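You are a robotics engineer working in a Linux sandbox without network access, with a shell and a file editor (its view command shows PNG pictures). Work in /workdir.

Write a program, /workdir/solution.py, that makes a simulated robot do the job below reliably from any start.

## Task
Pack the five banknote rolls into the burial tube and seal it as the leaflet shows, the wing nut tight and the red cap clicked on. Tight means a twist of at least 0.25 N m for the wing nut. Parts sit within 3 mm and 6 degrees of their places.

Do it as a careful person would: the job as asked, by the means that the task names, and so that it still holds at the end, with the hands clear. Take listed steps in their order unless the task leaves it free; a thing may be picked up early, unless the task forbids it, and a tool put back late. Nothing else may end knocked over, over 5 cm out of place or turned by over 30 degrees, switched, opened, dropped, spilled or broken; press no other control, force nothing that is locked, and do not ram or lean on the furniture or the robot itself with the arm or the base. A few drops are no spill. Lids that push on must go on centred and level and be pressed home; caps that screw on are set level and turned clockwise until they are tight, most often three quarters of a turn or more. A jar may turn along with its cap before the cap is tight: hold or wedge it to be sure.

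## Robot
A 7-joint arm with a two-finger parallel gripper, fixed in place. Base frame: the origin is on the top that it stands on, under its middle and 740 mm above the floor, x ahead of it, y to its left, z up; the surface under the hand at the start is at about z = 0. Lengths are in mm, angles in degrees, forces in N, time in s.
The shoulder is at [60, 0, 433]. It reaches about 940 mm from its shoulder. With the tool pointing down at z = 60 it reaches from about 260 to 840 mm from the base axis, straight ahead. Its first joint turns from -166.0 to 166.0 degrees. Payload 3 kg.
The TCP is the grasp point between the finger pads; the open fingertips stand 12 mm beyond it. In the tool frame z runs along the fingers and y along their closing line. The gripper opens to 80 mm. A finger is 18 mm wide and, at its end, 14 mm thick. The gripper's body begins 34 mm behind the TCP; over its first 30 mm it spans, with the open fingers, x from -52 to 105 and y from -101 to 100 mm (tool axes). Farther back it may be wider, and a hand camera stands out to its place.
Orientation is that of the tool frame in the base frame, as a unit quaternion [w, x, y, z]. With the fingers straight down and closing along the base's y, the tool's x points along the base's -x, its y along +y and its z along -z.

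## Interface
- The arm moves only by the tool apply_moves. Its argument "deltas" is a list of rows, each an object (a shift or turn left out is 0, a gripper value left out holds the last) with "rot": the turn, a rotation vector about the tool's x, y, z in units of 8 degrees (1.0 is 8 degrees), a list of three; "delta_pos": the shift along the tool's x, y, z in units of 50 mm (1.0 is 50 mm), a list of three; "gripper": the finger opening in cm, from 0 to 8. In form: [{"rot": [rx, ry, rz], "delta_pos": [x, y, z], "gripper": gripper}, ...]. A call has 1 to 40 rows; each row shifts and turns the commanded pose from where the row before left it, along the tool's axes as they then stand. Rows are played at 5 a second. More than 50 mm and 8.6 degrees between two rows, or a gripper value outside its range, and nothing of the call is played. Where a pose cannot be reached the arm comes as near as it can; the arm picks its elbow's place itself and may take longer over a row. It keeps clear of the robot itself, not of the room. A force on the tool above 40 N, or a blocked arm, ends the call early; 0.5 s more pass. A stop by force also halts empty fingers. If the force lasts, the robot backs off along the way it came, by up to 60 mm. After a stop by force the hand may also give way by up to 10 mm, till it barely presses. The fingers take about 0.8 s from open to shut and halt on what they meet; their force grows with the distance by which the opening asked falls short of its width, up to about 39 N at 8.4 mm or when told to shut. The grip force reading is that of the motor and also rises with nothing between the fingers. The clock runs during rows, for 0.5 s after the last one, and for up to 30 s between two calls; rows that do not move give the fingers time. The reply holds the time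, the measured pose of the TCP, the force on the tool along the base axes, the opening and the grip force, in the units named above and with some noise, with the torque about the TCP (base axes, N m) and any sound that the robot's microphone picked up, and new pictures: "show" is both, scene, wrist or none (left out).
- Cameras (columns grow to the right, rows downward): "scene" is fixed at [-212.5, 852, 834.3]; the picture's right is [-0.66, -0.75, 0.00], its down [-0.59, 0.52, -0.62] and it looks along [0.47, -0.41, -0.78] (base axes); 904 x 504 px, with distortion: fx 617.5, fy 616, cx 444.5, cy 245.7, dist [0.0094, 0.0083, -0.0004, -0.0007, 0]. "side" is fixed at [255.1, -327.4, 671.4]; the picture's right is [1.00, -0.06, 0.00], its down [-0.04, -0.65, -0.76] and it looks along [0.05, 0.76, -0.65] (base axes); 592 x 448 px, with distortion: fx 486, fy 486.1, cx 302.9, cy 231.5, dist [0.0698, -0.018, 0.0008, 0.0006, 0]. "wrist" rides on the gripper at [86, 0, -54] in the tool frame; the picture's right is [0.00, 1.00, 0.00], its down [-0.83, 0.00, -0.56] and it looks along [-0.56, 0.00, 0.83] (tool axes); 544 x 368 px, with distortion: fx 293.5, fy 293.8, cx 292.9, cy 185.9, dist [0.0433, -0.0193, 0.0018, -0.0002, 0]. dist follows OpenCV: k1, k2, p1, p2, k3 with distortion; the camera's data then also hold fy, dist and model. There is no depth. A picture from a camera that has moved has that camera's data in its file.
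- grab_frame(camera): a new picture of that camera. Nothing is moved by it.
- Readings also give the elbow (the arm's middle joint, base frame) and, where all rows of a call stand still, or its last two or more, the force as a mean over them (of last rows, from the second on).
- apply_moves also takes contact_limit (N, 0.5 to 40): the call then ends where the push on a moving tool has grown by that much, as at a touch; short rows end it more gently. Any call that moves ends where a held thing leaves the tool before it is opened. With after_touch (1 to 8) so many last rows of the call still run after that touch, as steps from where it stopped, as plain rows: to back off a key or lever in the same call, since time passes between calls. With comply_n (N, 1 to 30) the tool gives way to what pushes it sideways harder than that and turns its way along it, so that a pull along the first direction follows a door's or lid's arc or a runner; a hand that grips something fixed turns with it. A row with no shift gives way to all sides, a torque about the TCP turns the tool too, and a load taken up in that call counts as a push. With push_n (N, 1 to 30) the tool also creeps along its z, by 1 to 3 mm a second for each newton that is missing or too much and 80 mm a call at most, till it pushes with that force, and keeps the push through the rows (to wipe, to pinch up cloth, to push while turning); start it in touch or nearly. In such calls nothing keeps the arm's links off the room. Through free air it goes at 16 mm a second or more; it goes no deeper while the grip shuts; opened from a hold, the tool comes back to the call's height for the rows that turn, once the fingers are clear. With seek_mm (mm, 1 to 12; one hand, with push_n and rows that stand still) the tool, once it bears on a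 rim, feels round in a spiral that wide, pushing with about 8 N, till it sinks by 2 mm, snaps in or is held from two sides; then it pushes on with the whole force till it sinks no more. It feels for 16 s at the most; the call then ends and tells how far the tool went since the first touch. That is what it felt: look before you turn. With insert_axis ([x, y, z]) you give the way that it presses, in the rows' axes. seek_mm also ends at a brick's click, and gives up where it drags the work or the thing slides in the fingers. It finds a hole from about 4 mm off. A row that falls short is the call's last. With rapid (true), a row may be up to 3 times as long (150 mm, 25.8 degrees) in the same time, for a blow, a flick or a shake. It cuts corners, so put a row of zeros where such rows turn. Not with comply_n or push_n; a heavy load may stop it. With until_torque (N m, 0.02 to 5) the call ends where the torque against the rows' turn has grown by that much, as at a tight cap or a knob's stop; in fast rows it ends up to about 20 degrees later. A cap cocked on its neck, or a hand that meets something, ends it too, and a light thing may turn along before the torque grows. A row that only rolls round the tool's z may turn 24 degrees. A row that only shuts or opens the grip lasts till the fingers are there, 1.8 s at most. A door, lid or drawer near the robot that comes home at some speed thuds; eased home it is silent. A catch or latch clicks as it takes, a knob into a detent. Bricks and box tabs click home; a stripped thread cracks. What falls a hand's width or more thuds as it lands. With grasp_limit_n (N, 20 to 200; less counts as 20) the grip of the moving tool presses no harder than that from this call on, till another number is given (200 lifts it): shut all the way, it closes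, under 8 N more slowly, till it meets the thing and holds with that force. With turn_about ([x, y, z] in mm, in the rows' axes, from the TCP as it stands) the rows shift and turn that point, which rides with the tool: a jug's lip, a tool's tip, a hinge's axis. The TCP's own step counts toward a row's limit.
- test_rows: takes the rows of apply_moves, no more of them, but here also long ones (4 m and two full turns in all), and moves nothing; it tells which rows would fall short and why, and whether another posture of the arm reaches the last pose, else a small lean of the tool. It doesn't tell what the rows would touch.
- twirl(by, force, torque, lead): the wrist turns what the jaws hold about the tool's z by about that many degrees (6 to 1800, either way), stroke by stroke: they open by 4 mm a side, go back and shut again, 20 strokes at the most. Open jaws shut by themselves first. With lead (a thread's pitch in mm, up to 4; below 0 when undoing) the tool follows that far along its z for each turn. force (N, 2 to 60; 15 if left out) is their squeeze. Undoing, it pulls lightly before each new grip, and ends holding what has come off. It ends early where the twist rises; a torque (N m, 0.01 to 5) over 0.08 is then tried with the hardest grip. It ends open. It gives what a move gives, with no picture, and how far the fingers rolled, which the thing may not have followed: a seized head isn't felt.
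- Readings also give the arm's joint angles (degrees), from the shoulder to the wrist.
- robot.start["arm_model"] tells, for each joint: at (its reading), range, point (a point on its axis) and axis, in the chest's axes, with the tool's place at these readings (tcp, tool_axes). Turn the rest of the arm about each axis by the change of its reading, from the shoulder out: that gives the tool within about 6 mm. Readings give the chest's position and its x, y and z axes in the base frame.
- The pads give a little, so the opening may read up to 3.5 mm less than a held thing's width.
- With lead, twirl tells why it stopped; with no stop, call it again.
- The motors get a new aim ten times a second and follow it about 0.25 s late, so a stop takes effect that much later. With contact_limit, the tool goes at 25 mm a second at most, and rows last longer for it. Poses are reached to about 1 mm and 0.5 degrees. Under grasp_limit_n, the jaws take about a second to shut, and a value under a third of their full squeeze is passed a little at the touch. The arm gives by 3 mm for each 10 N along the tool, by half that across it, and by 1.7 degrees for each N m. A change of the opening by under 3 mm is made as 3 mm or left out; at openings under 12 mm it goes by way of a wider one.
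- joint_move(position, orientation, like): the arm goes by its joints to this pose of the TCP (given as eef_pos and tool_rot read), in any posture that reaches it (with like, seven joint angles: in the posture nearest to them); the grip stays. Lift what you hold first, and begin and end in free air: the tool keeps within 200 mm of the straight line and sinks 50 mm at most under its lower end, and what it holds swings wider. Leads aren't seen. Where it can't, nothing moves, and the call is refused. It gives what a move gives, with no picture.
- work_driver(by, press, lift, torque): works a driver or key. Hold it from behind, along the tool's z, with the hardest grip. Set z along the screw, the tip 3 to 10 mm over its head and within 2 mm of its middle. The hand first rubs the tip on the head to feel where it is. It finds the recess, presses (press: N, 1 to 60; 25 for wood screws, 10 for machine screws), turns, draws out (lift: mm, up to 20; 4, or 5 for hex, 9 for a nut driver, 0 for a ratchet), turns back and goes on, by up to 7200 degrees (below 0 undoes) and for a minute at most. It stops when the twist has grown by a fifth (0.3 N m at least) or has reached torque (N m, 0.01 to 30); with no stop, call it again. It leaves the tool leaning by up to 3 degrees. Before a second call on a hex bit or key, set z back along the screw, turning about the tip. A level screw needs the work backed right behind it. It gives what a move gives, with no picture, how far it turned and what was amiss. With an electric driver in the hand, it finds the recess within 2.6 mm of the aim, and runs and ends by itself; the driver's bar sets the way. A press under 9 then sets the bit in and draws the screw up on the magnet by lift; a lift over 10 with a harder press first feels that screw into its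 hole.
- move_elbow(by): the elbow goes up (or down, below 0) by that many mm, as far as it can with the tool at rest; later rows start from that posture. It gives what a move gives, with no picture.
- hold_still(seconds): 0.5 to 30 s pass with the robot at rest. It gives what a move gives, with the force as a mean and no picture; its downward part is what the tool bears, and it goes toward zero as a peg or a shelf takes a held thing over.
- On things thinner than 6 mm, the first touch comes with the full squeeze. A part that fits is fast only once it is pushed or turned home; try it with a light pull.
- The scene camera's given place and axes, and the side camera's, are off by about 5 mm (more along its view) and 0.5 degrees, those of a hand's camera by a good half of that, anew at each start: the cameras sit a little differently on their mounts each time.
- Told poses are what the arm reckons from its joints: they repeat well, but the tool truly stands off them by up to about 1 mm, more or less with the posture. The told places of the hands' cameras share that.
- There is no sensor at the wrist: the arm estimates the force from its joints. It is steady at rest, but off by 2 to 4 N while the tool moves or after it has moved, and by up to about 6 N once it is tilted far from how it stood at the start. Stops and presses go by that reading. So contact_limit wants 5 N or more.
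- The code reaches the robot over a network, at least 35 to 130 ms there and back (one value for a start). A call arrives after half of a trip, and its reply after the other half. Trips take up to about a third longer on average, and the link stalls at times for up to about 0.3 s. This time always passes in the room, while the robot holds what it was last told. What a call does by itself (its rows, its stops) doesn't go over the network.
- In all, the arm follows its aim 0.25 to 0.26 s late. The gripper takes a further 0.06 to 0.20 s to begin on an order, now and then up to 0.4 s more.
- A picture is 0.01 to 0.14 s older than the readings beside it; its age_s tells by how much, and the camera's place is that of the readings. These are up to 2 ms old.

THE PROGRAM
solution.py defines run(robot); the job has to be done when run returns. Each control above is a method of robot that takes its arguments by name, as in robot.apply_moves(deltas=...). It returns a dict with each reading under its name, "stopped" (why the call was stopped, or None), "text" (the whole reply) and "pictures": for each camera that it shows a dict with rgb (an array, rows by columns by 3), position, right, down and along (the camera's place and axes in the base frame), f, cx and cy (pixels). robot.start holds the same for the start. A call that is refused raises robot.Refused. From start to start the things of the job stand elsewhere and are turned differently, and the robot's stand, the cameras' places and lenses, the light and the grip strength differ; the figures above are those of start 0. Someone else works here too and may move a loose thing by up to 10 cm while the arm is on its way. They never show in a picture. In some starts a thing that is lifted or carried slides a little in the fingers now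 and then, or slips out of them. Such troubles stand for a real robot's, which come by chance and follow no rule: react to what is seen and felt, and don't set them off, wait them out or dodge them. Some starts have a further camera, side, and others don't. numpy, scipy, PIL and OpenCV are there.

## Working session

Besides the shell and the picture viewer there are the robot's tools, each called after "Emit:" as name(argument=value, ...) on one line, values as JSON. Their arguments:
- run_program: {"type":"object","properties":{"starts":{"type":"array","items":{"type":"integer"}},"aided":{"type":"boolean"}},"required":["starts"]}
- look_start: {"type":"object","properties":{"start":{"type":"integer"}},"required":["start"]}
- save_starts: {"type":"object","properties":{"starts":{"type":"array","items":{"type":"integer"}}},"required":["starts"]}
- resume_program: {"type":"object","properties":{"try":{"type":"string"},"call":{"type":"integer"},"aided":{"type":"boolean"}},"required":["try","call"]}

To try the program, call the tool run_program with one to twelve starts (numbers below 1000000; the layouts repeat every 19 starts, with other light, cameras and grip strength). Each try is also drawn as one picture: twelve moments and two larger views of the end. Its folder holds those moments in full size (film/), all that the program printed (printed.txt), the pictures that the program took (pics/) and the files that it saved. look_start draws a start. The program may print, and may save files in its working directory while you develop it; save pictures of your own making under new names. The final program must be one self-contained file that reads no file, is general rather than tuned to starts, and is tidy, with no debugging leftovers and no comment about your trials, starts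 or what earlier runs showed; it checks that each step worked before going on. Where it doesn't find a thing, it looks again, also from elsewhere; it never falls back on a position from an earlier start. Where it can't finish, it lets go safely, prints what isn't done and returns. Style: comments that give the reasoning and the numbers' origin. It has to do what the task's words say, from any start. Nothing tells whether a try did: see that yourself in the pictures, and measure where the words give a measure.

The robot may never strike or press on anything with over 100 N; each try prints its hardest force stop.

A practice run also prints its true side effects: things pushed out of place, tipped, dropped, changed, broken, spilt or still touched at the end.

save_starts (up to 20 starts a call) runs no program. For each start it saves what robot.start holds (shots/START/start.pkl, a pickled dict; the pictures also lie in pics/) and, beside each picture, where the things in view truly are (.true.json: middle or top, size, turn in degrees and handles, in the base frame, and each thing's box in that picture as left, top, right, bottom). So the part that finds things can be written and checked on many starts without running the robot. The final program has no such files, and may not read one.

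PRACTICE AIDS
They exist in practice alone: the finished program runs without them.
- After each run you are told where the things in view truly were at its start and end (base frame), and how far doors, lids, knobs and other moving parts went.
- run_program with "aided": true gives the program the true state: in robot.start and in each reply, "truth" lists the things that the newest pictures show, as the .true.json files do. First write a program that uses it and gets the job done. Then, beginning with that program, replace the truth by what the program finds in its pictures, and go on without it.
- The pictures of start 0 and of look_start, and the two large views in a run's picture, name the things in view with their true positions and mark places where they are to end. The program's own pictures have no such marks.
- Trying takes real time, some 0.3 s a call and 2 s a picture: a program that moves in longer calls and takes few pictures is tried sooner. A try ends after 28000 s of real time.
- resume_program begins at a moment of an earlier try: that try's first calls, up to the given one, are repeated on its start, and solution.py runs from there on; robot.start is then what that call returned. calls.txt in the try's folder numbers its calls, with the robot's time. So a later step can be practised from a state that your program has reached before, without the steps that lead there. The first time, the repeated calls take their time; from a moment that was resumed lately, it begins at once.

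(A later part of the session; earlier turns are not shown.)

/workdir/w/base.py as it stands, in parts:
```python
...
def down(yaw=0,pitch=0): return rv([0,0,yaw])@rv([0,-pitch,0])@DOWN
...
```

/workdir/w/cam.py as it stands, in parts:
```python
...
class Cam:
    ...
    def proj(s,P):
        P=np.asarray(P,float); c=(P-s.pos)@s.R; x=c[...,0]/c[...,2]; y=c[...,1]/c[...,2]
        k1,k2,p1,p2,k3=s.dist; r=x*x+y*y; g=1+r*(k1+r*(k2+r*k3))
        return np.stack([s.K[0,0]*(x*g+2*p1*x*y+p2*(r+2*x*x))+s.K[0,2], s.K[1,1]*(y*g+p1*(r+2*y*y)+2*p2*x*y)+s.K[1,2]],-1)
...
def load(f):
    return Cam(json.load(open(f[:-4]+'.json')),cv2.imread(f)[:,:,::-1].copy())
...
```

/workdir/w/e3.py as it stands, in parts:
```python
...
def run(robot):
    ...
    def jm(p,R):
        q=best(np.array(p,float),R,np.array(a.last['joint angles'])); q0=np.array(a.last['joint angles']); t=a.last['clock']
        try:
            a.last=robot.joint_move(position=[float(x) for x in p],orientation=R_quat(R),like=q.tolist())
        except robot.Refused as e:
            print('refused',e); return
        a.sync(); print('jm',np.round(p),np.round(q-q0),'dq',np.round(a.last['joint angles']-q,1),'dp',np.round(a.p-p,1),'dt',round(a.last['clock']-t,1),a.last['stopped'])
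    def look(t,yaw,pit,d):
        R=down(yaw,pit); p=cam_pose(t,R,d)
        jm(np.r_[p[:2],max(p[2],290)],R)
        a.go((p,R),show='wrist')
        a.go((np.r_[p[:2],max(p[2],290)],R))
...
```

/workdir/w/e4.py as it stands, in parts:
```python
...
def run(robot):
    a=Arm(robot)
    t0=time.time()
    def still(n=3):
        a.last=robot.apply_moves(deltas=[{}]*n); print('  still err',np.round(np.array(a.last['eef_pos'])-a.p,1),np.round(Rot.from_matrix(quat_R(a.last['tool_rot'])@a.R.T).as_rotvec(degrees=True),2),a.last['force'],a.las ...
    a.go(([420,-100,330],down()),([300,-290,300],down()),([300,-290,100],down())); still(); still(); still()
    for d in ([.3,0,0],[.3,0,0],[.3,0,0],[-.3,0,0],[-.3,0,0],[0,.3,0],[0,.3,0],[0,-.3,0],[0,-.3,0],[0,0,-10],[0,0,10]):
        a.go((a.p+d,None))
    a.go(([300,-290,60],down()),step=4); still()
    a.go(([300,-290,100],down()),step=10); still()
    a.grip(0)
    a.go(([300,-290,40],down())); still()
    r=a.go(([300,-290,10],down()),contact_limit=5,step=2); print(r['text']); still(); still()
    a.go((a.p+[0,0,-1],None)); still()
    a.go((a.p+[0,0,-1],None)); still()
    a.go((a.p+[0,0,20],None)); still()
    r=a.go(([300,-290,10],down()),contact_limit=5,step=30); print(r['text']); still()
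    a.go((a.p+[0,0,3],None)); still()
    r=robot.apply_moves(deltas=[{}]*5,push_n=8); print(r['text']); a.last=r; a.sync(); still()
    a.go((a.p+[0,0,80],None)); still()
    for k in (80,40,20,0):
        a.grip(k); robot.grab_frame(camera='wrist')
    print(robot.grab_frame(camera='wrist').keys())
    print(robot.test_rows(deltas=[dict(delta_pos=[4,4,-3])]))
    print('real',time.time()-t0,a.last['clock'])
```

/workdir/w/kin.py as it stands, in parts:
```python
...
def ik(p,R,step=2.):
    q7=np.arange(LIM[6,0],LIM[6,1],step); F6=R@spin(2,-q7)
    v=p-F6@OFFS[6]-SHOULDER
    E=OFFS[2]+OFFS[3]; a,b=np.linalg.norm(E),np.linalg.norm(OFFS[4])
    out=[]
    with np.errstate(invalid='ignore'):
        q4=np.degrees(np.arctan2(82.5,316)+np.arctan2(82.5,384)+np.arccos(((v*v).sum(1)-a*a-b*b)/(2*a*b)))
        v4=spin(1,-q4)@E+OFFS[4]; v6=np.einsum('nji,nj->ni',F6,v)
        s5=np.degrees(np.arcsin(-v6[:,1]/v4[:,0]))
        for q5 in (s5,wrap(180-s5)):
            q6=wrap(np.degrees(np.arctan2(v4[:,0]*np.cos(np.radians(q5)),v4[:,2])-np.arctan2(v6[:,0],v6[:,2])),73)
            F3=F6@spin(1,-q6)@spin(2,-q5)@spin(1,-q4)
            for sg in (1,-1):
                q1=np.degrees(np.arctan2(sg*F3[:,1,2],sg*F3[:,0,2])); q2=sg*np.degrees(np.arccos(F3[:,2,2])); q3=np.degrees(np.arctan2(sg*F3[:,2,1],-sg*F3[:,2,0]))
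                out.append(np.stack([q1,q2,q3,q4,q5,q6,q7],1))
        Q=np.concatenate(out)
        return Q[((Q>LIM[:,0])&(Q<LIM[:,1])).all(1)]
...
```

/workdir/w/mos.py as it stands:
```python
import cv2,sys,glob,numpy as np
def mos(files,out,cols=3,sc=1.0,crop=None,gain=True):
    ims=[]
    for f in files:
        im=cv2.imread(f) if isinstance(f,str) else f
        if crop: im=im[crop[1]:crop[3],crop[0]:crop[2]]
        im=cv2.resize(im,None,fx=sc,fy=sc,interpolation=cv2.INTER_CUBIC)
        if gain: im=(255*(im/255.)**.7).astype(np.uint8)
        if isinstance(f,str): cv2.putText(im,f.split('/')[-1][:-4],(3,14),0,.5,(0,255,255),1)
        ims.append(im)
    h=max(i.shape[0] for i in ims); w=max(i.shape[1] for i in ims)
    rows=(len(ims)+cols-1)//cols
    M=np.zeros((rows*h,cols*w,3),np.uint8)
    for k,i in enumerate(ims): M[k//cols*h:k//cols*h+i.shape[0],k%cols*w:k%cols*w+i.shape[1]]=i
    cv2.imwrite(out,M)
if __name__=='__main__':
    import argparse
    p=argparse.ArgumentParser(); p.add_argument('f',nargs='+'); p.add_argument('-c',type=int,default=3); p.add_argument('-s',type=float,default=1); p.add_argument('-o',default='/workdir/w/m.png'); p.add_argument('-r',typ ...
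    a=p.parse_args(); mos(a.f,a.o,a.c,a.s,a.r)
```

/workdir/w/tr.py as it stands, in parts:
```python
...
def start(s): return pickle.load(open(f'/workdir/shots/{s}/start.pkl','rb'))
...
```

```bash
mkdir -p /workdir/src; cd /workdir/src; cat > a_geo.py <<'E'
"""Pack five banknote rolls into the burial tube and seal it, in the leaflet's order:
seal ring, drying puck, roll carrier, rolls, pipe, lid, washer, wing nut, red cap.

Every part is a small solid model. The models are fitted to the edges in the hand camera's
pictures, and the same models keep the hand and the arm clear of things. Sizes of parts and of
the hand were measured in close pictures. Units: mm, degrees, N; poses are 4 x 4 matrices.
"""
import itertools
from functools import cached_property, lru_cache

import cv2
import numpy as np
from scipy.sparse.csgraph import shortest_path
from scipy.spatial import ConvexHull
from scipy.spatial.transform import Rotation

X, Y, Z = np.eye(3)
inv, norm = np.linalg.inv, np.linalg.norm


class Trouble(Exception):
    """A step did not work as planned; it may be tried again after a new look."""


# ---------------------------------------------------------------------------------------------
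# Poses

def pose(rotation=np.eye(3), place=(0, 0, 0)):
    T = np.eye(4)
    T[:3, :3], T[:3, 3] = rotation, place
    return T


def shift(vector):
    return pose(place=vector)


def turn(vector):
    """The pose of a rotation vector in degrees."""
    return pose(Rotation.from_rotvec(vector, degrees=True).as_matrix())


def spin(axis, angle):
    """Rotation matrices about a coordinate axis (0, 1 or 2), for any array of angles."""
    c, s = np.cos(np.radians(angle)), np.sin(np.radians(angle))
    i, j = (axis + 1) % 3, (axis + 2) % 3
    R = np.zeros(np.shape(angle) + (3, 3))
    R[..., axis, axis], R[..., i, i], R[..., j, j], R[..., j, i], R[..., i, j] = 1, c, c, s, -s
    return R


def put(T, points):
    """Points carried by a pose, or by each of an array of poses."""
    points = np.asarray(points, float)
    if T.ndim == 2:
        return points @ T[:3, :3].T + T[:3, 3]
    return points @ np.swapaxes(T[..., :3, :3], -1, -2) + T[..., None, :3, 3]


def unit(v):
    return v / (norm(v, axis=-1, keepdims=True) + 1e-9)


def wrap(angle, period=360):
    return (angle + period / 2) % period - period / 2


def heading_of(v):
    return np.degrees(np.arctan2(v[1], v[0]))


def tilt_of(T):
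    return np.degrees(np.arccos(np.clip(T[2, 2], -1, 1)))


def twist(A, B):
    """The rotation vector from pose A to pose B, in A's axes."""
    return Rotation.from_matrix(A[:3, :3].T @ B[:3, :3]).as_rotvec(degrees=True)


def swing(a, b):
    """The shortest turn that takes direction a to direction b."""
    axis = np.cross(a, b)
    return turn(unit(axis) * np.degrees(np.arctan2(norm(axis), np.dot(a, b))))


def about(point, T):
    """The motion T made about a point instead of the origin."""
    return shift(point) @ T @ shift(-np.asarray(point))


def raised(T, height):
    return shift(Z * height) @ T


def between(A, B, stride, sweep):
    """Poses after A up to B, no more than stride mm and sweep degrees apart."""
    way, bend = B[:3, 3] - A[:3, 3], twist(A, B)
    count = max(1, int(np.ceil(max(norm(way) / stride, norm(bend) / sweep) - 1e-6)))
    return [shift(way * k / count) @ A @ turn(bend * k / count) for k in range(1, count + 1)]


def stance(heading, lean=0.0):
    """A tool pose with the fingers down. The hand camera looks toward the heading; with lean
    above 0 the hand leans that way, which lifts the camera's side."""
    return pose(spin(2, heading) @ spin(1, lean) @ np.diag([-1.0, 1.0, -1.0]))


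# ---------------------------------------------------------------------------------------------
# Solids

def line_points(a, b, pitch):
    """Points along a line, short of its ends, with their tangents."""
    a, b = np.asarray(a, float), np.asarray(b, float)
    count = max(1, int(norm(b - a) / pitch))
    return a + np.outer((np.arange(count) + 0.5) / count, b - a), np.tile(unit(b - a), (count, 1))


class Tube:
    """A rod, ring or cone along z: radius below (and on top), from z0 to z1, with a bore."""

    def __init__(self, radius, z0, z1, bore=0.0, top=None, at=(0.0, 0.0)):
        self.radius, self.z0, self.z1, self.bore, self.at = radius, z0, z1, bore, np.array(at)
        self.slope = 0.0 if top is None else (top - radius) / (z1 - z0)

    def radius_at(self, z):
        return self.radius + self.slope * (z - self.z0)

    def distance(self, P):
        rho, z = np.hypot(P[..., 0] - self.at[0], P[..., 1] - self.at[1]), P[..., 2]
        side = rho - (self.radius_at(np.clip(z, self.z0, self.z1)) if self.slope else self.radius)
        if self.bore:
            side = np.maximum(side, self.bore - rho)
        end = np.maximum(self.z0 - z, z - self.z1)
        return np.where((side > 0) & (end > 0), np.hypot(side, end), np.maximum(side, end))

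    def creases(self, pitch):
        for z in (self.z0, self.z1):
            for r in filter(None, (self.radius_at(z), self.bore)):
                a = np.linspace(0, 2 * np.pi, max(12, int(2 * np.pi * r / pitch)), endpoint=False)
                out = np.c_[np.cos(a), np.sin(a), 0 * a]
                yield np.r_[self.at, z] + r * out, np.cross(Z, out)

    def limbs(self, eye, pitch):
        """The two lines where the round side turns away from the eye."""
        off = eye[:2] - self.at
        cosine = self.radius_at(eye[2]) / (norm(off) + 1e-9)
        if abs(cosine) < 1:
            for a in np.arctan2(off[1], off[0]) + np.arccos(cosine) * np.array([1, -1]):
                out = np.array([np.cos(a), np.sin(a)])
                ends = [np.r_[self.at + out * self.radius_at(z), z] for z in (self.z0, self.z1)]
                yield line_points(*ends, pitch)


class Block:
    """The convex solid round some corners. Its distance errs on the near side."""

    def __init__(self, corners):
        self.corners = np.array(corners, float)
        self.planes = np.unique(ConvexHull(self.corners).equations.round(4) + 0.0, axis=0)

    def distance(self, P):
        flat = self.planes[:, :3] @ P.reshape(-1, 3).T + self.planes[:, 3:]
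        return flat.max(0).reshape(P.shape[:-1])

    def creases(self, pitch):
        on = np.abs(self.corners @ self.planes[:, :3].T + self.planes[:, 3]) < 0.1
        for i, j in itertools.combinations(range(len(on)), 2):
            if (on[i] & on[j]).sum() >= 2:
                yield line_points(self.corners[i], self.corners[j], pitch)

    def limbs(self, eye, pitch):
        return ()


def box(xs, ys, zs):
    return Block(list(itertools.product(xs, ys, zs)))


def prism(outline, ys):
    """An outline of (x, z) points drawn out along y."""
    return Block([(x, y, z) for x, z in outline for y in ys])


def rectangle(half_x, half_y, z, x=0.0, y=0.0):
    corners = [(x + i * half_x, y + j * half_y, z) for i, j in ((1, 1), (-1, 1), (-1, -1), (1, -1))]
    return list(zip(corners, corners[1:] + corners[:1]))


def joined(pieces):
    return tuple(np.concatenate(column) for column in zip(*pieces))


class Shape:
    """Solids that move as one. pitch is the spacing of their edge points, tint their colour's
    name; lines, if given, are the only edges that pictures are searched for."""

    def __init__(self, solids, pitch=50.0, tint=None, lines=None):
        self.solids, self.pitch, self.tint = solids, pitch, tint
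        self.skin, tangents = joined(piece for s in solids for piece in s.creases(pitch))
        self.drawn = lines is not None
        self.edges = (joined(line_points(a, b, pitch) for a, b in lines) if self.drawn
                      else (self.skin, tangents))
        self.low, self.high = self.skin.min(0), self.skin.max(0)
        self.middle = (self.low + self.high) / 2
        self.radius = norm(self.skin - self.middle, axis=1).max()

    def distance(self, P):
        return np.min([s.distance(P) for s in self.solids], axis=0)

    def outline(self, eye):
        """The edge points and tangents that an eye (in the shape's frame) can see."""
        if self.drawn:
            return self.edges
        P, T = joined([self.edges] + [p for s in self.solids for p in s.limbs(eye, self.pitch)])
        ray = unit(eye - P)
        steps = np.geomspace(2.0, 2 * self.radius, 18)[:, None]
        hidden = (self.distance(P[:, None] + ray[:, None] * steps) < -0.12).any(1)
        keep = ~hidden & (norm(np.cross(ray, T), axis=1) > 0.3)
        return P[keep], T[keep]


class Thing:
    """A shape at a pose in the base frame."""

    def __init__(self, shape, T):
        self.shape, self.T = shape, T

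    @property
    def middle(self):
        return put(self.T, self.shape.middle)


FAR = 40.0      # gaps wider than this are of no interest


def gap(points, things, radii=0.0):
    """For each set of points (the last axis but one), the least distance to any of the things."""
    least = np.full(points.shape[:-1], FAR) + radii
    flat, out = points.reshape(-1, 3), least.reshape(-1)
    slack = FAR + np.max(radii)
    low, high = flat.min(0) - slack, flat.max(0) + slack
    for thing in things:
        shape, middle = thing.shape, thing.middle
        if norm(middle - np.clip(middle, low, high)) > shape.radius:
            continue
        local = thing.T[:3, :3].T @ flat.T - (thing.T[:3, 3] @ thing.T[:3, :3])[:, None]
        near = np.flatnonzero(((local > shape.low[:, None] - slack)
                               & (local < shape.high[:, None] + slack)).all(0))
        if len(near):
            out[near] = np.minimum(out[near], shape.distance(local[:, near].T))
    return (least - radii).min(-1)


E
cat > b_parts.py <<'E'
# ---------------------------------------------------------------------------------------------
# The kit. A part's origin is the middle of its underside, with z up as in the leaflet.

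BORE = 4.3                                  # all that goes on the 8 mm rod has this hole
CUPS = [put(turn(Z * 72 * k), X * 35.1) for k in range(5)]
CUP_FLOOR, CUP_RIM = 4.0, 21.5
WING = [(9.0, 1.3), (22.8, 8.2), (24.7, 18.0), (20.3, 21.3), (8.0, 11.5)]

SHAPES = {
    "ring": Shape([Tube(58, 0, 6, bore=52.1)], 6, "plain"),
    "puck": Shape([Tube(27, 0, 14, bore=4.5)], 3, "blue"),
    "carrier": Shape([Tube(50.5, 0, CUP_FLOOR, bore=BORE), Tube(8, CUP_FLOOR, 48, bore=BORE)]
                     + [Tube(15.15, CUP_FLOOR, CUP_RIM, bore=12.65, at=c[:2]) for c in CUPS],
                     5, "plain"),
    "roll": Shape([Tube(11.9, 0, 65, bore=1.55)], 2.5, "orange"),
    "pipe": Shape([Tube(55.2, 0, 110, bore=52.1)], 6, "plain"),
    "lid": Shape([Tube(51.5, 0, 10, bore=BORE), Tube(57.8, 10, 16, bore=BORE),
                  Tube(20.5, 16, 31.5, bore=BORE)], 4, "plain"),
    "washer": Shape([Tube(15, 0, 6, bore=BORE), Tube(15, 6, 9, bore=4.5)], 2, "small"),
    "nut": Shape([Tube(9.5, 0, 13, bore=4.2, top=8.2), prism(WING, (-1.8, 1.8)),
                  prism([(-x, z) for x, z in WING], (-1.8, 1.8))], 1.8, "small"),
    "cap": Shape([Tube(7.4, 0, 20.5, bore=4), Tube(7.4, 20.5, 23, top=4)], 1.5, "red"),
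}

# The foot: a square plate, the spigot that ring and pipe go round, and the rod.
PLATE, SPIGOT, ROD_TIP = 8.0, 24.0, 186.0
FOOT = Shape([box((-60, 60), (-60, 60), (0, PLATE)), Tube(51.5, PLATE, SPIGOT, top=49.3),
              Tube(4, SPIGOT, ROD_TIP)], 5)

# Where each part's underside ends, above the foot's: the heights of the parts under it.
SEATS = {"ring": PLATE, "puck": SPIGOT, "carrier": SPIGOT + 14, "pipe": PLATE + 6, "lid": 114.0,
         "washer": 146.0, "nut": 155.0, "cap": 171.0}

# The board's frame: the origin is on the table under its middle, x points to the leaflet, y along
# the board. Fixed on it are the foot's frame, two rails for the ring and five roll holders.
BOARD_TOP, BOARD_HALF = 8.0, np.array([150.0, 350.0])
FOOT_PLACE = np.array([30.0, 0.0, BOARD_TOP])
RAILS = [box((12, 128), (y - 3, y + 3), (BOARD_TOP, 14)) for y in (130, 190)]
HOLDERS = [Tube(17, BOARD_TOP, 16, bore=12.8, at=(x, 295)) for x in range(-110, 111, 55)]
BOARD = Shape([box((-150, 150), (-350, 350), (0, BOARD_TOP))], 10,
              lines=rectangle(144, 344, BOARD_TOP) + rectangle(68.6, 68.6, 16, 30)
              + rectangle(60.8, 60.8, 16, 30))
FRAME = Shape([box((-38.6, 98.6), (-68.6, 68.6), (BOARD_TOP, 16))], 4,
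              lines=rectangle(68.6, 68.6, 16, 30) + rectangle(60.8, 60.8, 16, 30))
FITTINGS = Shape(RAILS + HOLDERS, 6)

# The leaflet leans back at 60 degrees on a prop; the origin is under its lower edge.
CARD = [(0, -210, 5), (0, 210, 5), (148, 210, 266), (148, -210, 266)]
LEAFLET = Shape([prism([(-3, 0), (195, 0), (153, 266), (148, 266)], (-210, 210))], 10,
                lines=list(zip(CARD, CARD[1:] + CARD[:1])))
LEAFLET_PLACE = np.array([169.5, 0.0, 0.0])

# The table, and the two walls of the corner it stands in (the board's frame).
TABLE = Shape([box((-1500, 1500), (-1500, 1500), (-300, 0))], 500)
WALLS = Shape([box((365, 900), (-1500, 1500), (0, 1500)), box((-1500, 900), (620, 1200), (0, 1500))], 500)


E
cat > c_arm.py <<'E'
# ---------------------------------------------------------------------------------------------
# The robot's body. Lengths and ranges are those of robot.start["arm_model"] with all joints at 0;
# the joints turn about z and y by turns.

SHOULDER = np.array([60.0, 0.0, 433.0])
LINKS = np.array([[0, 0, 0], [0, 0, 0], [0, 0, 316], [82.5, 0, 0], [-82.5, 0, 384], [0, 0, 0],
                  [-88, 0, 207]], float)
RANGES = np.array([[-164, 164], [-99, 99], [-164, 164], [6, 174], [-164, 164], [-33, 179],
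                   [-209, 119]], float)

# The stand: plate, column and camera mast. Then the arm's own foot.
STAND = Thing(Shape([box((-210, 153), (-130, 215), (66, 101)), Tube(95, 0, 70),
                     Tube(38, 100, 1500, at=(-160, 170))]), np.eye(4))
TRUNK = Thing(Shape([Tube(76, 100, 250, at=(60, 0)), box((-100, 60), (-95, 95), (100, 235)),
                     Tube(66, 250, 400, at=(60, 0))]), np.eye(4))

# Balls that cover the links: (joint, x, y, z, radius) in the frame behind that joint.
BALLS = np.array([
    (0, 0, -68, 0, 60), (0, 0, 0, 0, 62), (0, 0, 68, 0, 60), (0, 0, -35, -65, 60),
    (1, 0, 35, 65, 60), (1, 0, 0, 135, 60), (2, 0, 0, -110, 60), (2, 25, 20, -55, 60),
    (3, 0, 58, 0, 56), (3, 0, 0, 0, 58), (3, 0, -58, 0, 56), (3, -50, -25, 50, 60),
    (4, 0, 0, -275, 60), (4, 0, 10, -220, 60), (4, 0, 48, -175, 48), (4, 0, 75, -130, 42),
    (4, 0, 85, -90, 42), (4, 0, 85, -48, 46), (4, 0, 80, 0, 53), (4, 0, 35, 0, 55),
    (5, 0, -8, 0, 53), (5, -45, 0, 0, 52), (5, -88, 0, -40, 49), (5, -88, 0, -5, 49),
    (5, -88, 0, 35, 48), (6, 0, 0, -135, 49), (6, 16, -62, -124, 29), (6, -16, -62, -124, 29),
    (6, 0, 62, -113, 16), (6, 0, 90, -113, 16),
    (6, 0, -72, -68, 42), (6, 0, 0, -68, 42), (6, 0, 72, -68, 42), (6, 92, 0, -66, 24),
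    (6, -38, 0, -62, 26), (6, 0, 45, -10, 24), (6, 0, -45, -10, 24)], float)
UPPER_ARM, FOREARM, WRIST, HAND = slice(0, 8), slice(8, 17), slice(17, 30), slice(30, None)


def lattice(block, pitch):
    """Points all over a block of eight corners that are listed as by box()."""
    c = block.corners.reshape(2, 2, 2, 3)
    counts = [int(np.ceil(norm(np.diff(c, axis=k), axis=-1).max() / pitch)) + 1 for k in range(3)]
    weights = [np.c_[np.linspace(1, 0, n), np.linspace(0, 1, n)] for n in counts]
    outer = np.ones(counts, bool)
    outer[1:-1, 1:-1, 1:-1] = False
    return np.einsum("ia,jb,kc,abcd->ijkd", *weights, c)[outer]


def fingers(opening):
    """Tip, slanting shank and root of both fingers, in the tool frame."""
    pieces = [((-9, 9), [(0, 12), (0, -7), (14, 12), (14, -7)]),
              ((-10.5, 10.5), [(6, -7), (17, -24), (14.5, -7), (26, -24)]),
              ((-10.5, 10.5), [(12, -24), (12, -34), (26, -24), (26, -34)])]
    return [Block([(x, side * (opening / 2 + out), z) for x in xs for out, z in outline])
            for side in (1, -1) for xs, outline in pieces]


# The palm, the box on its back, the camera and its stalk.
HAND_BODY = np.concatenate([lattice(block, 7.5) for block in (
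    Block([(s * x, y, z) for s in (-1, 1) for y in (-101, 101) for x, z in ((19, -34), (27, -104))]),
    box((-52, -24), (-16, 16), (-82, -42)),
    prism([(73, -64), (99, -47), (86, -86), (112, -68)], (-14, 14)),
    prism([(24, -102), (24, -87), (84, -81), (78, -68)], (-6, 6)))])


@lru_cache(maxsize=None)
def finger_points(opening):
    return np.concatenate([lattice(block, 5.0) for block in fingers(opening)])


def hand_points(opening):
    return np.concatenate([HAND_BODY, finger_points(round(opening * 2) / 2)])


def frames(q):
    """The poses behind the seven joints, the last being the tool's; q may hold many postures."""
    q = np.asarray(q, float)
    out = np.zeros(q.shape + (4, 4))
    place, R = SHOULDER, np.eye(3)
    for i in range(7):
        place, R = place + R @ LINKS[i], R @ spin(1 if i % 2 else 2, q[..., i])
        out[..., i, :3, :3], out[..., i, :3, 3], out[..., i, 3, 3] = R, place, 1
    return out


def headroom(q):
    """Degrees left to each joint. The elbow's lower end is the straight arm, at 27 degrees."""
    low = np.maximum(RANGES[:, 0], [-999, -999, -999, 27, -999, -999, -999])
    return np.minimum(q - low, RANGES[:, 1] - q)


def postures(T):
    """All postures that reach a tool pose, found in closed form for each angle of the last joint:
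    that fixes the wrist's middle, whose distance gives the elbow, and so on inward."""
    q7 = np.arange(*RANGES[6], 1.5)
    F6 = T[:3, :3] @ spin(2, -q7)
    wrist = T[:3, 3] - F6 @ LINKS[6] - SHOULDER
    upper, lower = LINKS[2] + LINKS[3], LINKS[4]
    cosine = ((wrist ** 2).sum(1) - upper @ upper - lower @ lower) / (2 * norm(upper) * norm(lower))
    found = []
    with np.errstate(invalid="ignore"):
        q4 = np.degrees(np.arccos(cosine) + np.arccos(unit(upper) @ unit(lower)))
        in4, in6 = spin(1, -q4) @ upper + lower, np.einsum("nji,nj->ni", F6, wrist)
        roll = np.degrees(np.arcsin(-in6[:, 1] / in4[:, 0]))
        for q5 in (roll, wrap(180 - roll)):
            q6 = np.arctan2(in4[:, 0] * np.cos(np.radians(q5)), in4[:, 2]) - np.arctan2(in6[:, 0], in6[:, 2])
            q6 = wrap(np.degrees(q6) - RANGES[5].mean()) + RANGES[5].mean()
            F3 = F6 @ spin(1, -q6) @ spin(2, -q5) @ spin(1, -q4)
            for s in (1, -1):
                shoulder = np.degrees([np.arctan2(s * F3[:, 1, 2], s * F3[:, 0, 2]), s * np.arccos(F3[:, 2, 2]),
                                       np.arctan2(s * F3[:, 2, 1], -s * F3[:, 2, 0])])
                found.append(np.c_[shoulder.T, q4, q5, q6, q7])
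        found = np.concatenate(found)
        return found[(headroom(found) > 3).all(1)]


def follow(q, path):
    """The postures that rows along a path lead to: the arm takes the least joint motion."""
    trail = [q]
    scale = np.array([0.003] * 3 + [1.0] * 3)      # brings mm and radians to a like size
    for T in path:
        for _ in range(2):
            F = frames(q)
            axes = np.where((np.arange(7) % 2)[:, None], F[..., :3, 1], F[..., :3, 2])
            tool = F[:, 6]
            J = np.concatenate([np.cross(axes, tool[:, None, :3, 3] - F[..., :3, 3]), axes], -1) * scale
            error = np.c_[T[:3, 3] - tool[:, :3, 3], np.cross(tool[:, :3, :3], T[:3, :3], axis=-2).sum(-1) / 2]
            weights = np.linalg.solve(np.swapaxes(J, 1, 2) @ J + 1e-5 * np.eye(6), (error * scale)[..., None])
            q = q + np.degrees(J @ weights)[..., 0]
        trail.append(q)
    return np.stack(trail, 1)


def arm_gap(q, things):
    """The least gap of the arm's links to the things and to the robot itself."""
    F = frames(q)[..., BALLS[:, 0].astype(int), :, :]
    P, r = np.einsum("...ij,...j->...i", F[..., :3, :3], BALLS[:, 1:4]) + F[..., :3, 3], BALLS[:, 4]
    links, outer = slice(4, HAND.start), slice(WRIST.start, None)
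    least = np.minimum(gap(P[..., links, :], things, r[links]), gap(P[..., outer, :], [TRUNK], r[outer]))
    for a, b in ((UPPER_ARM, outer), (FOREARM, HAND)):
        apart = norm(P[..., a, None, :] - P[..., None, b, :], axis=-1) - r[a, None] - r[b]
        least = np.minimum(least, apart.min((-1, -2)))
    return least


def strain(q):
    """How awkward a posture is: joints near their ends, the elbow or wrist swung out."""
    return (0.25 * (np.clip(16 - headroom(q), 0, None) ** 2).sum(-1)
            + 0.25 * np.abs(q[..., 2]) + 0.15 * np.abs(q[..., 4]))


def journey(a, b):
    """The effort of a joint move, in degrees; the last joint alone does little harm."""
    return norm((b - a) * [1, 1, 1, 1, 0.8, 0.8, 0.5], axis=-1)


ARM_MARGIN = 10.0       # the balls are generous, so the true gap is wider


def best_posture(path, things, near):
    """The cost and the postures along a path of tool poses, or None where the arm can't make it.
    The path begins at its tightest pose; rows retrace it the same way in both directions."""
    q = postures(path[0])
    if not len(q):
        return None
    q = q[np.argsort(strain(q) + 0.2 * journey(near, q))]
    _, first = np.unique((q / 14).round(), axis=0, return_index=True)
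    steps = [T for A, B in zip(path, path[1:]) for T in between(A, B, 20, 10)]
    trails = follow(q[np.sort(first)[:40]], steps)
    arrives = norm(frames(trails[:, -1])[:, 6, :3, 3] - path[-1][:3, 3], axis=1) < 1
    trails = trails[arrives & (headroom(trails).min((1, 2)) > 3)]
    if not len(trails):
        return None
    clear = arm_gap(trails, things).min(1)
    cost = strain(trails).max(1) + 0.2 * journey(near, trails[:, -1]) + 2 * np.clip(25 - clear, 0, None)
    cost[clear < ARM_MARGIN] = np.inf
    best = cost.argmin()
    return (cost[best], trails[best]) if np.isfinite(cost[best]) else None


def route(start, goal, things, points):
    """Postures to pass so that joint moves from start to goal keep the arm and the points (the
    hand and its load, in the tool frame) clear: the shortest way through a cloud of postures,
    whose legs are checked only when they are wanted."""
    def room(q):
        tool = put(frames(q)[..., 6, :, :], points)
        return np.minimum(gap(tool, things + [TRUNK]), arm_gap(q, things) + 12)

    ends = np.array([start, goal])
    margin = min(22.0, room(ends).min() - 2)

    def free(a, b):
        return room(np.linspace(a, b, int(np.abs(b - a).max() / 3) + 2)).min() >= margin

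    if free(start, goal):
        return [goal]
    lifted = [follow(q[None], between(T, raised(T, 240), 30, 10))[0, 2::2]
              for q in np.linspace(start, goal, 5) for T in [frames(q)[6]]]
    random = np.random.default_rng(0)
    nodes = np.concatenate([ends] + lifted)
    for spread in (10, 20, 35):
        extra = nodes[random.integers(len(nodes), size=30)] + random.normal(0, spread, (30, 7))
        nodes = np.concatenate([nodes, extra])
        nodes = np.concatenate([ends, nodes[2:][(headroom(nodes[2:]).min(1) > 4) & (room(nodes[2:]) > margin)]])
        lengths, good = journey(nodes[:, None], nodes) + 20, set()      # each stop costs time too
        for _ in range(40):
            before = shortest_path(lengths, indices=0, return_predecessors=True)[1]
            if before[1] < 0:
                break
            way = [1]
            while way[0]:
                way.insert(0, before[way[0]])
            for i, j in zip(way, way[1:]):
                if (i, j) not in good and not free(nodes[i], nodes[j]):
                    lengths[i, j] = lengths[j, i] = 0
                    break
                good.add((i, j))
            else:
                return list(nodes[way[1:]])
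    raise Trouble("no clear way for the arm")


def straight_legs(a, b):
    """A joint move in legs that joint_move takes as they are: it allows 200 mm of bulge and
    50 mm of sag."""
    P = frames(np.linspace(a, b, 15))[:, 6, :3, 3]
    bulge = norm(P - np.linspace(P[0], P[-1], 15), axis=1).max()
    if bulge < 150 and P[:, 2].min() > min(P[0, 2], P[-1, 2]) - 30:
        return [b]
    return straight_legs(a, (a + b) / 2) + straight_legs((a + b) / 2, b)


class Arm:
    """The robot's controls in the base frame. Rows count from the commanded pose, kept in aim."""

    def __init__(self, robot):
        self.robot = robot
        self.note(robot.start)
        self.aim = self.tool

    def note(self, reply):
        w, x, y, z = reply["tool_rot"]
        self.reply, self.width = reply, reply["width"]
        self.tool = pose(Rotation.from_quat([x, y, z, w]).as_matrix(), reply["eef_pos"])
        self.q, self.force = np.array(reply["joint angles"]), np.array(reply["force"])
        return reply

    def astray(self):
        """Poses are reached to 1 mm and 0.5 degrees; more means a load or a lost aim."""
        return norm(self.tool[:3, 3] - self.aim[:3, 3]) > 1.6 or norm(twist(self.tool, self.aim)) > 0.9

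    def move(self, *targets, speed=200.0, sweep=8.0, opening=None, rest=0, loaded=False, **options):
        """Straight lines through the targets at speed mm/s; a target may be a pair (pose, speed).
        Returns why the call was stopped, or None. Unless loaded, a lost aim is taken anew."""
        if not loaded and self.astray():
            self.aim = self.tool
        path = [self.aim]
        for target in targets:
            T, pace = target if isinstance(target, tuple) else (target, speed)
            path += between(path[-1], T, pace / 5, sweep)
        rows = [{"rot": (twist(A, B) / 8).tolist(), "delta_pos": (put(inv(A), B[:3, 3]) / 50).tolist()}
                for A, B in zip(path, path[1:])] + [{} for _ in range(rest)]
        if opening is not None:
            rows[0]["gripper"] = float(np.clip(opening, 0, 80)) / 10
        show = options.pop("show", None)
        for first in range(0, len(rows), 40):
            extra = {"show": show} if show and first + 40 >= len(rows) else {}
            reply = self.note(self.robot.apply_moves(deltas=rows[first:first + 40], **options, **extra))
            if reply["stopped"]:
                self.aim = self.tool
                return reply["stopped"]
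        self.aim = path[-1]
        return None

    def glide(self, *targets, **options):
        """A move through free air, which has to arrive."""
        stopped = self.move(*targets, **options)
        if stopped or norm(self.tool[:3, 3] - self.aim[:3, 3]) > 5:
            raise Trouble(f"the hand did not arrive ({stopped})")

    def grip(self, opening, **options):
        self.move(opening=opening, rest=1, loaded=True, **options)

    def travel(self, goal, things, points):
        """Go to a posture by the joints, round the things."""
        for stop in route(self.q, goal, things, points):
            for q in straight_legs(self.q, stop):
                T = frames(q)[6]
                x, y, z, w = Rotation.from_matrix(T[:3, :3]).as_quat().tolist()
                try:
                    reply = self.robot.joint_move(position=T[:3, 3].tolist(), orientation=[w, x, y, z], like=q.tolist())
                except self.robot.Refused as refusal:
                    raise Trouble(f"the arm refused a move ({refusal})") from None
                self.note(reply)
                self.aim = self.tool if reply["stopped"] else T
                if reply["stopped"]:
                    raise Trouble(f"the arm was stopped on its way ({reply['stopped']})")


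E
cd /workdir; cat > w/lib.py <<'E'
import glob,sys,os,json,pickle,time
sys.path.insert(0,'/workdir/w')
for _f in sorted(glob.glob('/workdir/src/[a-y]_*.py')): exec(compile(open(_f).read(),_f,'exec'))
np.set_printoptions(precision=2,suppress=True,linewidth=200)
from mos import mos
E
python3 - <<'E'
exec(open('/workdir/w/lib.py').read())
from cam import load
print(len(HAND_BODY),len(hand_points(30)))
ims=[]
for f,q in (('002_scene',[-51.6, 6.0, -12.2, 130.9, -56.7, 4.6, -26.9]),('006_scene',[-70.1, 5.9, 6.5, 130.4, -60.4, 6.2, -114.5]),('000_side',[9.26, -12.05, 2.64, 148.74, 0.87, 43.29, 11.16]),(None,None)):
    if f: c=load(f'/workdir/runs/004_start4/pics/{f}.png')
    else: c=load('/workdir/shots/2/pics/000_side.png'); q=pickle.load(open('/workdir/shots/2/start.pkl','rb'))['joint angles']
    F=frames(q); im=c.rgb[:,:,::-1].copy(); k=1.5 if f else 2; im=cv2.resize(im,None,fx=k,fy=k)
    for b in BALLS[:30]:
        P=put(F[int(b[0])],b[1:4]); u=c.proj(P)*k; d=(P-c.pos)@c.R[:,2]
        if d>50: cv2.circle(im,(int(u[0]),int(u[1])),int(k*b[4]*c.K[0,0]/d),(255,0,0),1)
    for u in c.proj(put(F[6],hand_points(80)))*k: cv2.circle(im,(int(u[0]),int(u[1])),1,(0,0,255),-1)
    ims.append(im[:672,250:1100] if f and 'scene' in f else im[:672,:850])
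mos(ims,'/workdir/w/m.png',2,gain=False)
E
```

```text
1480 1956
```

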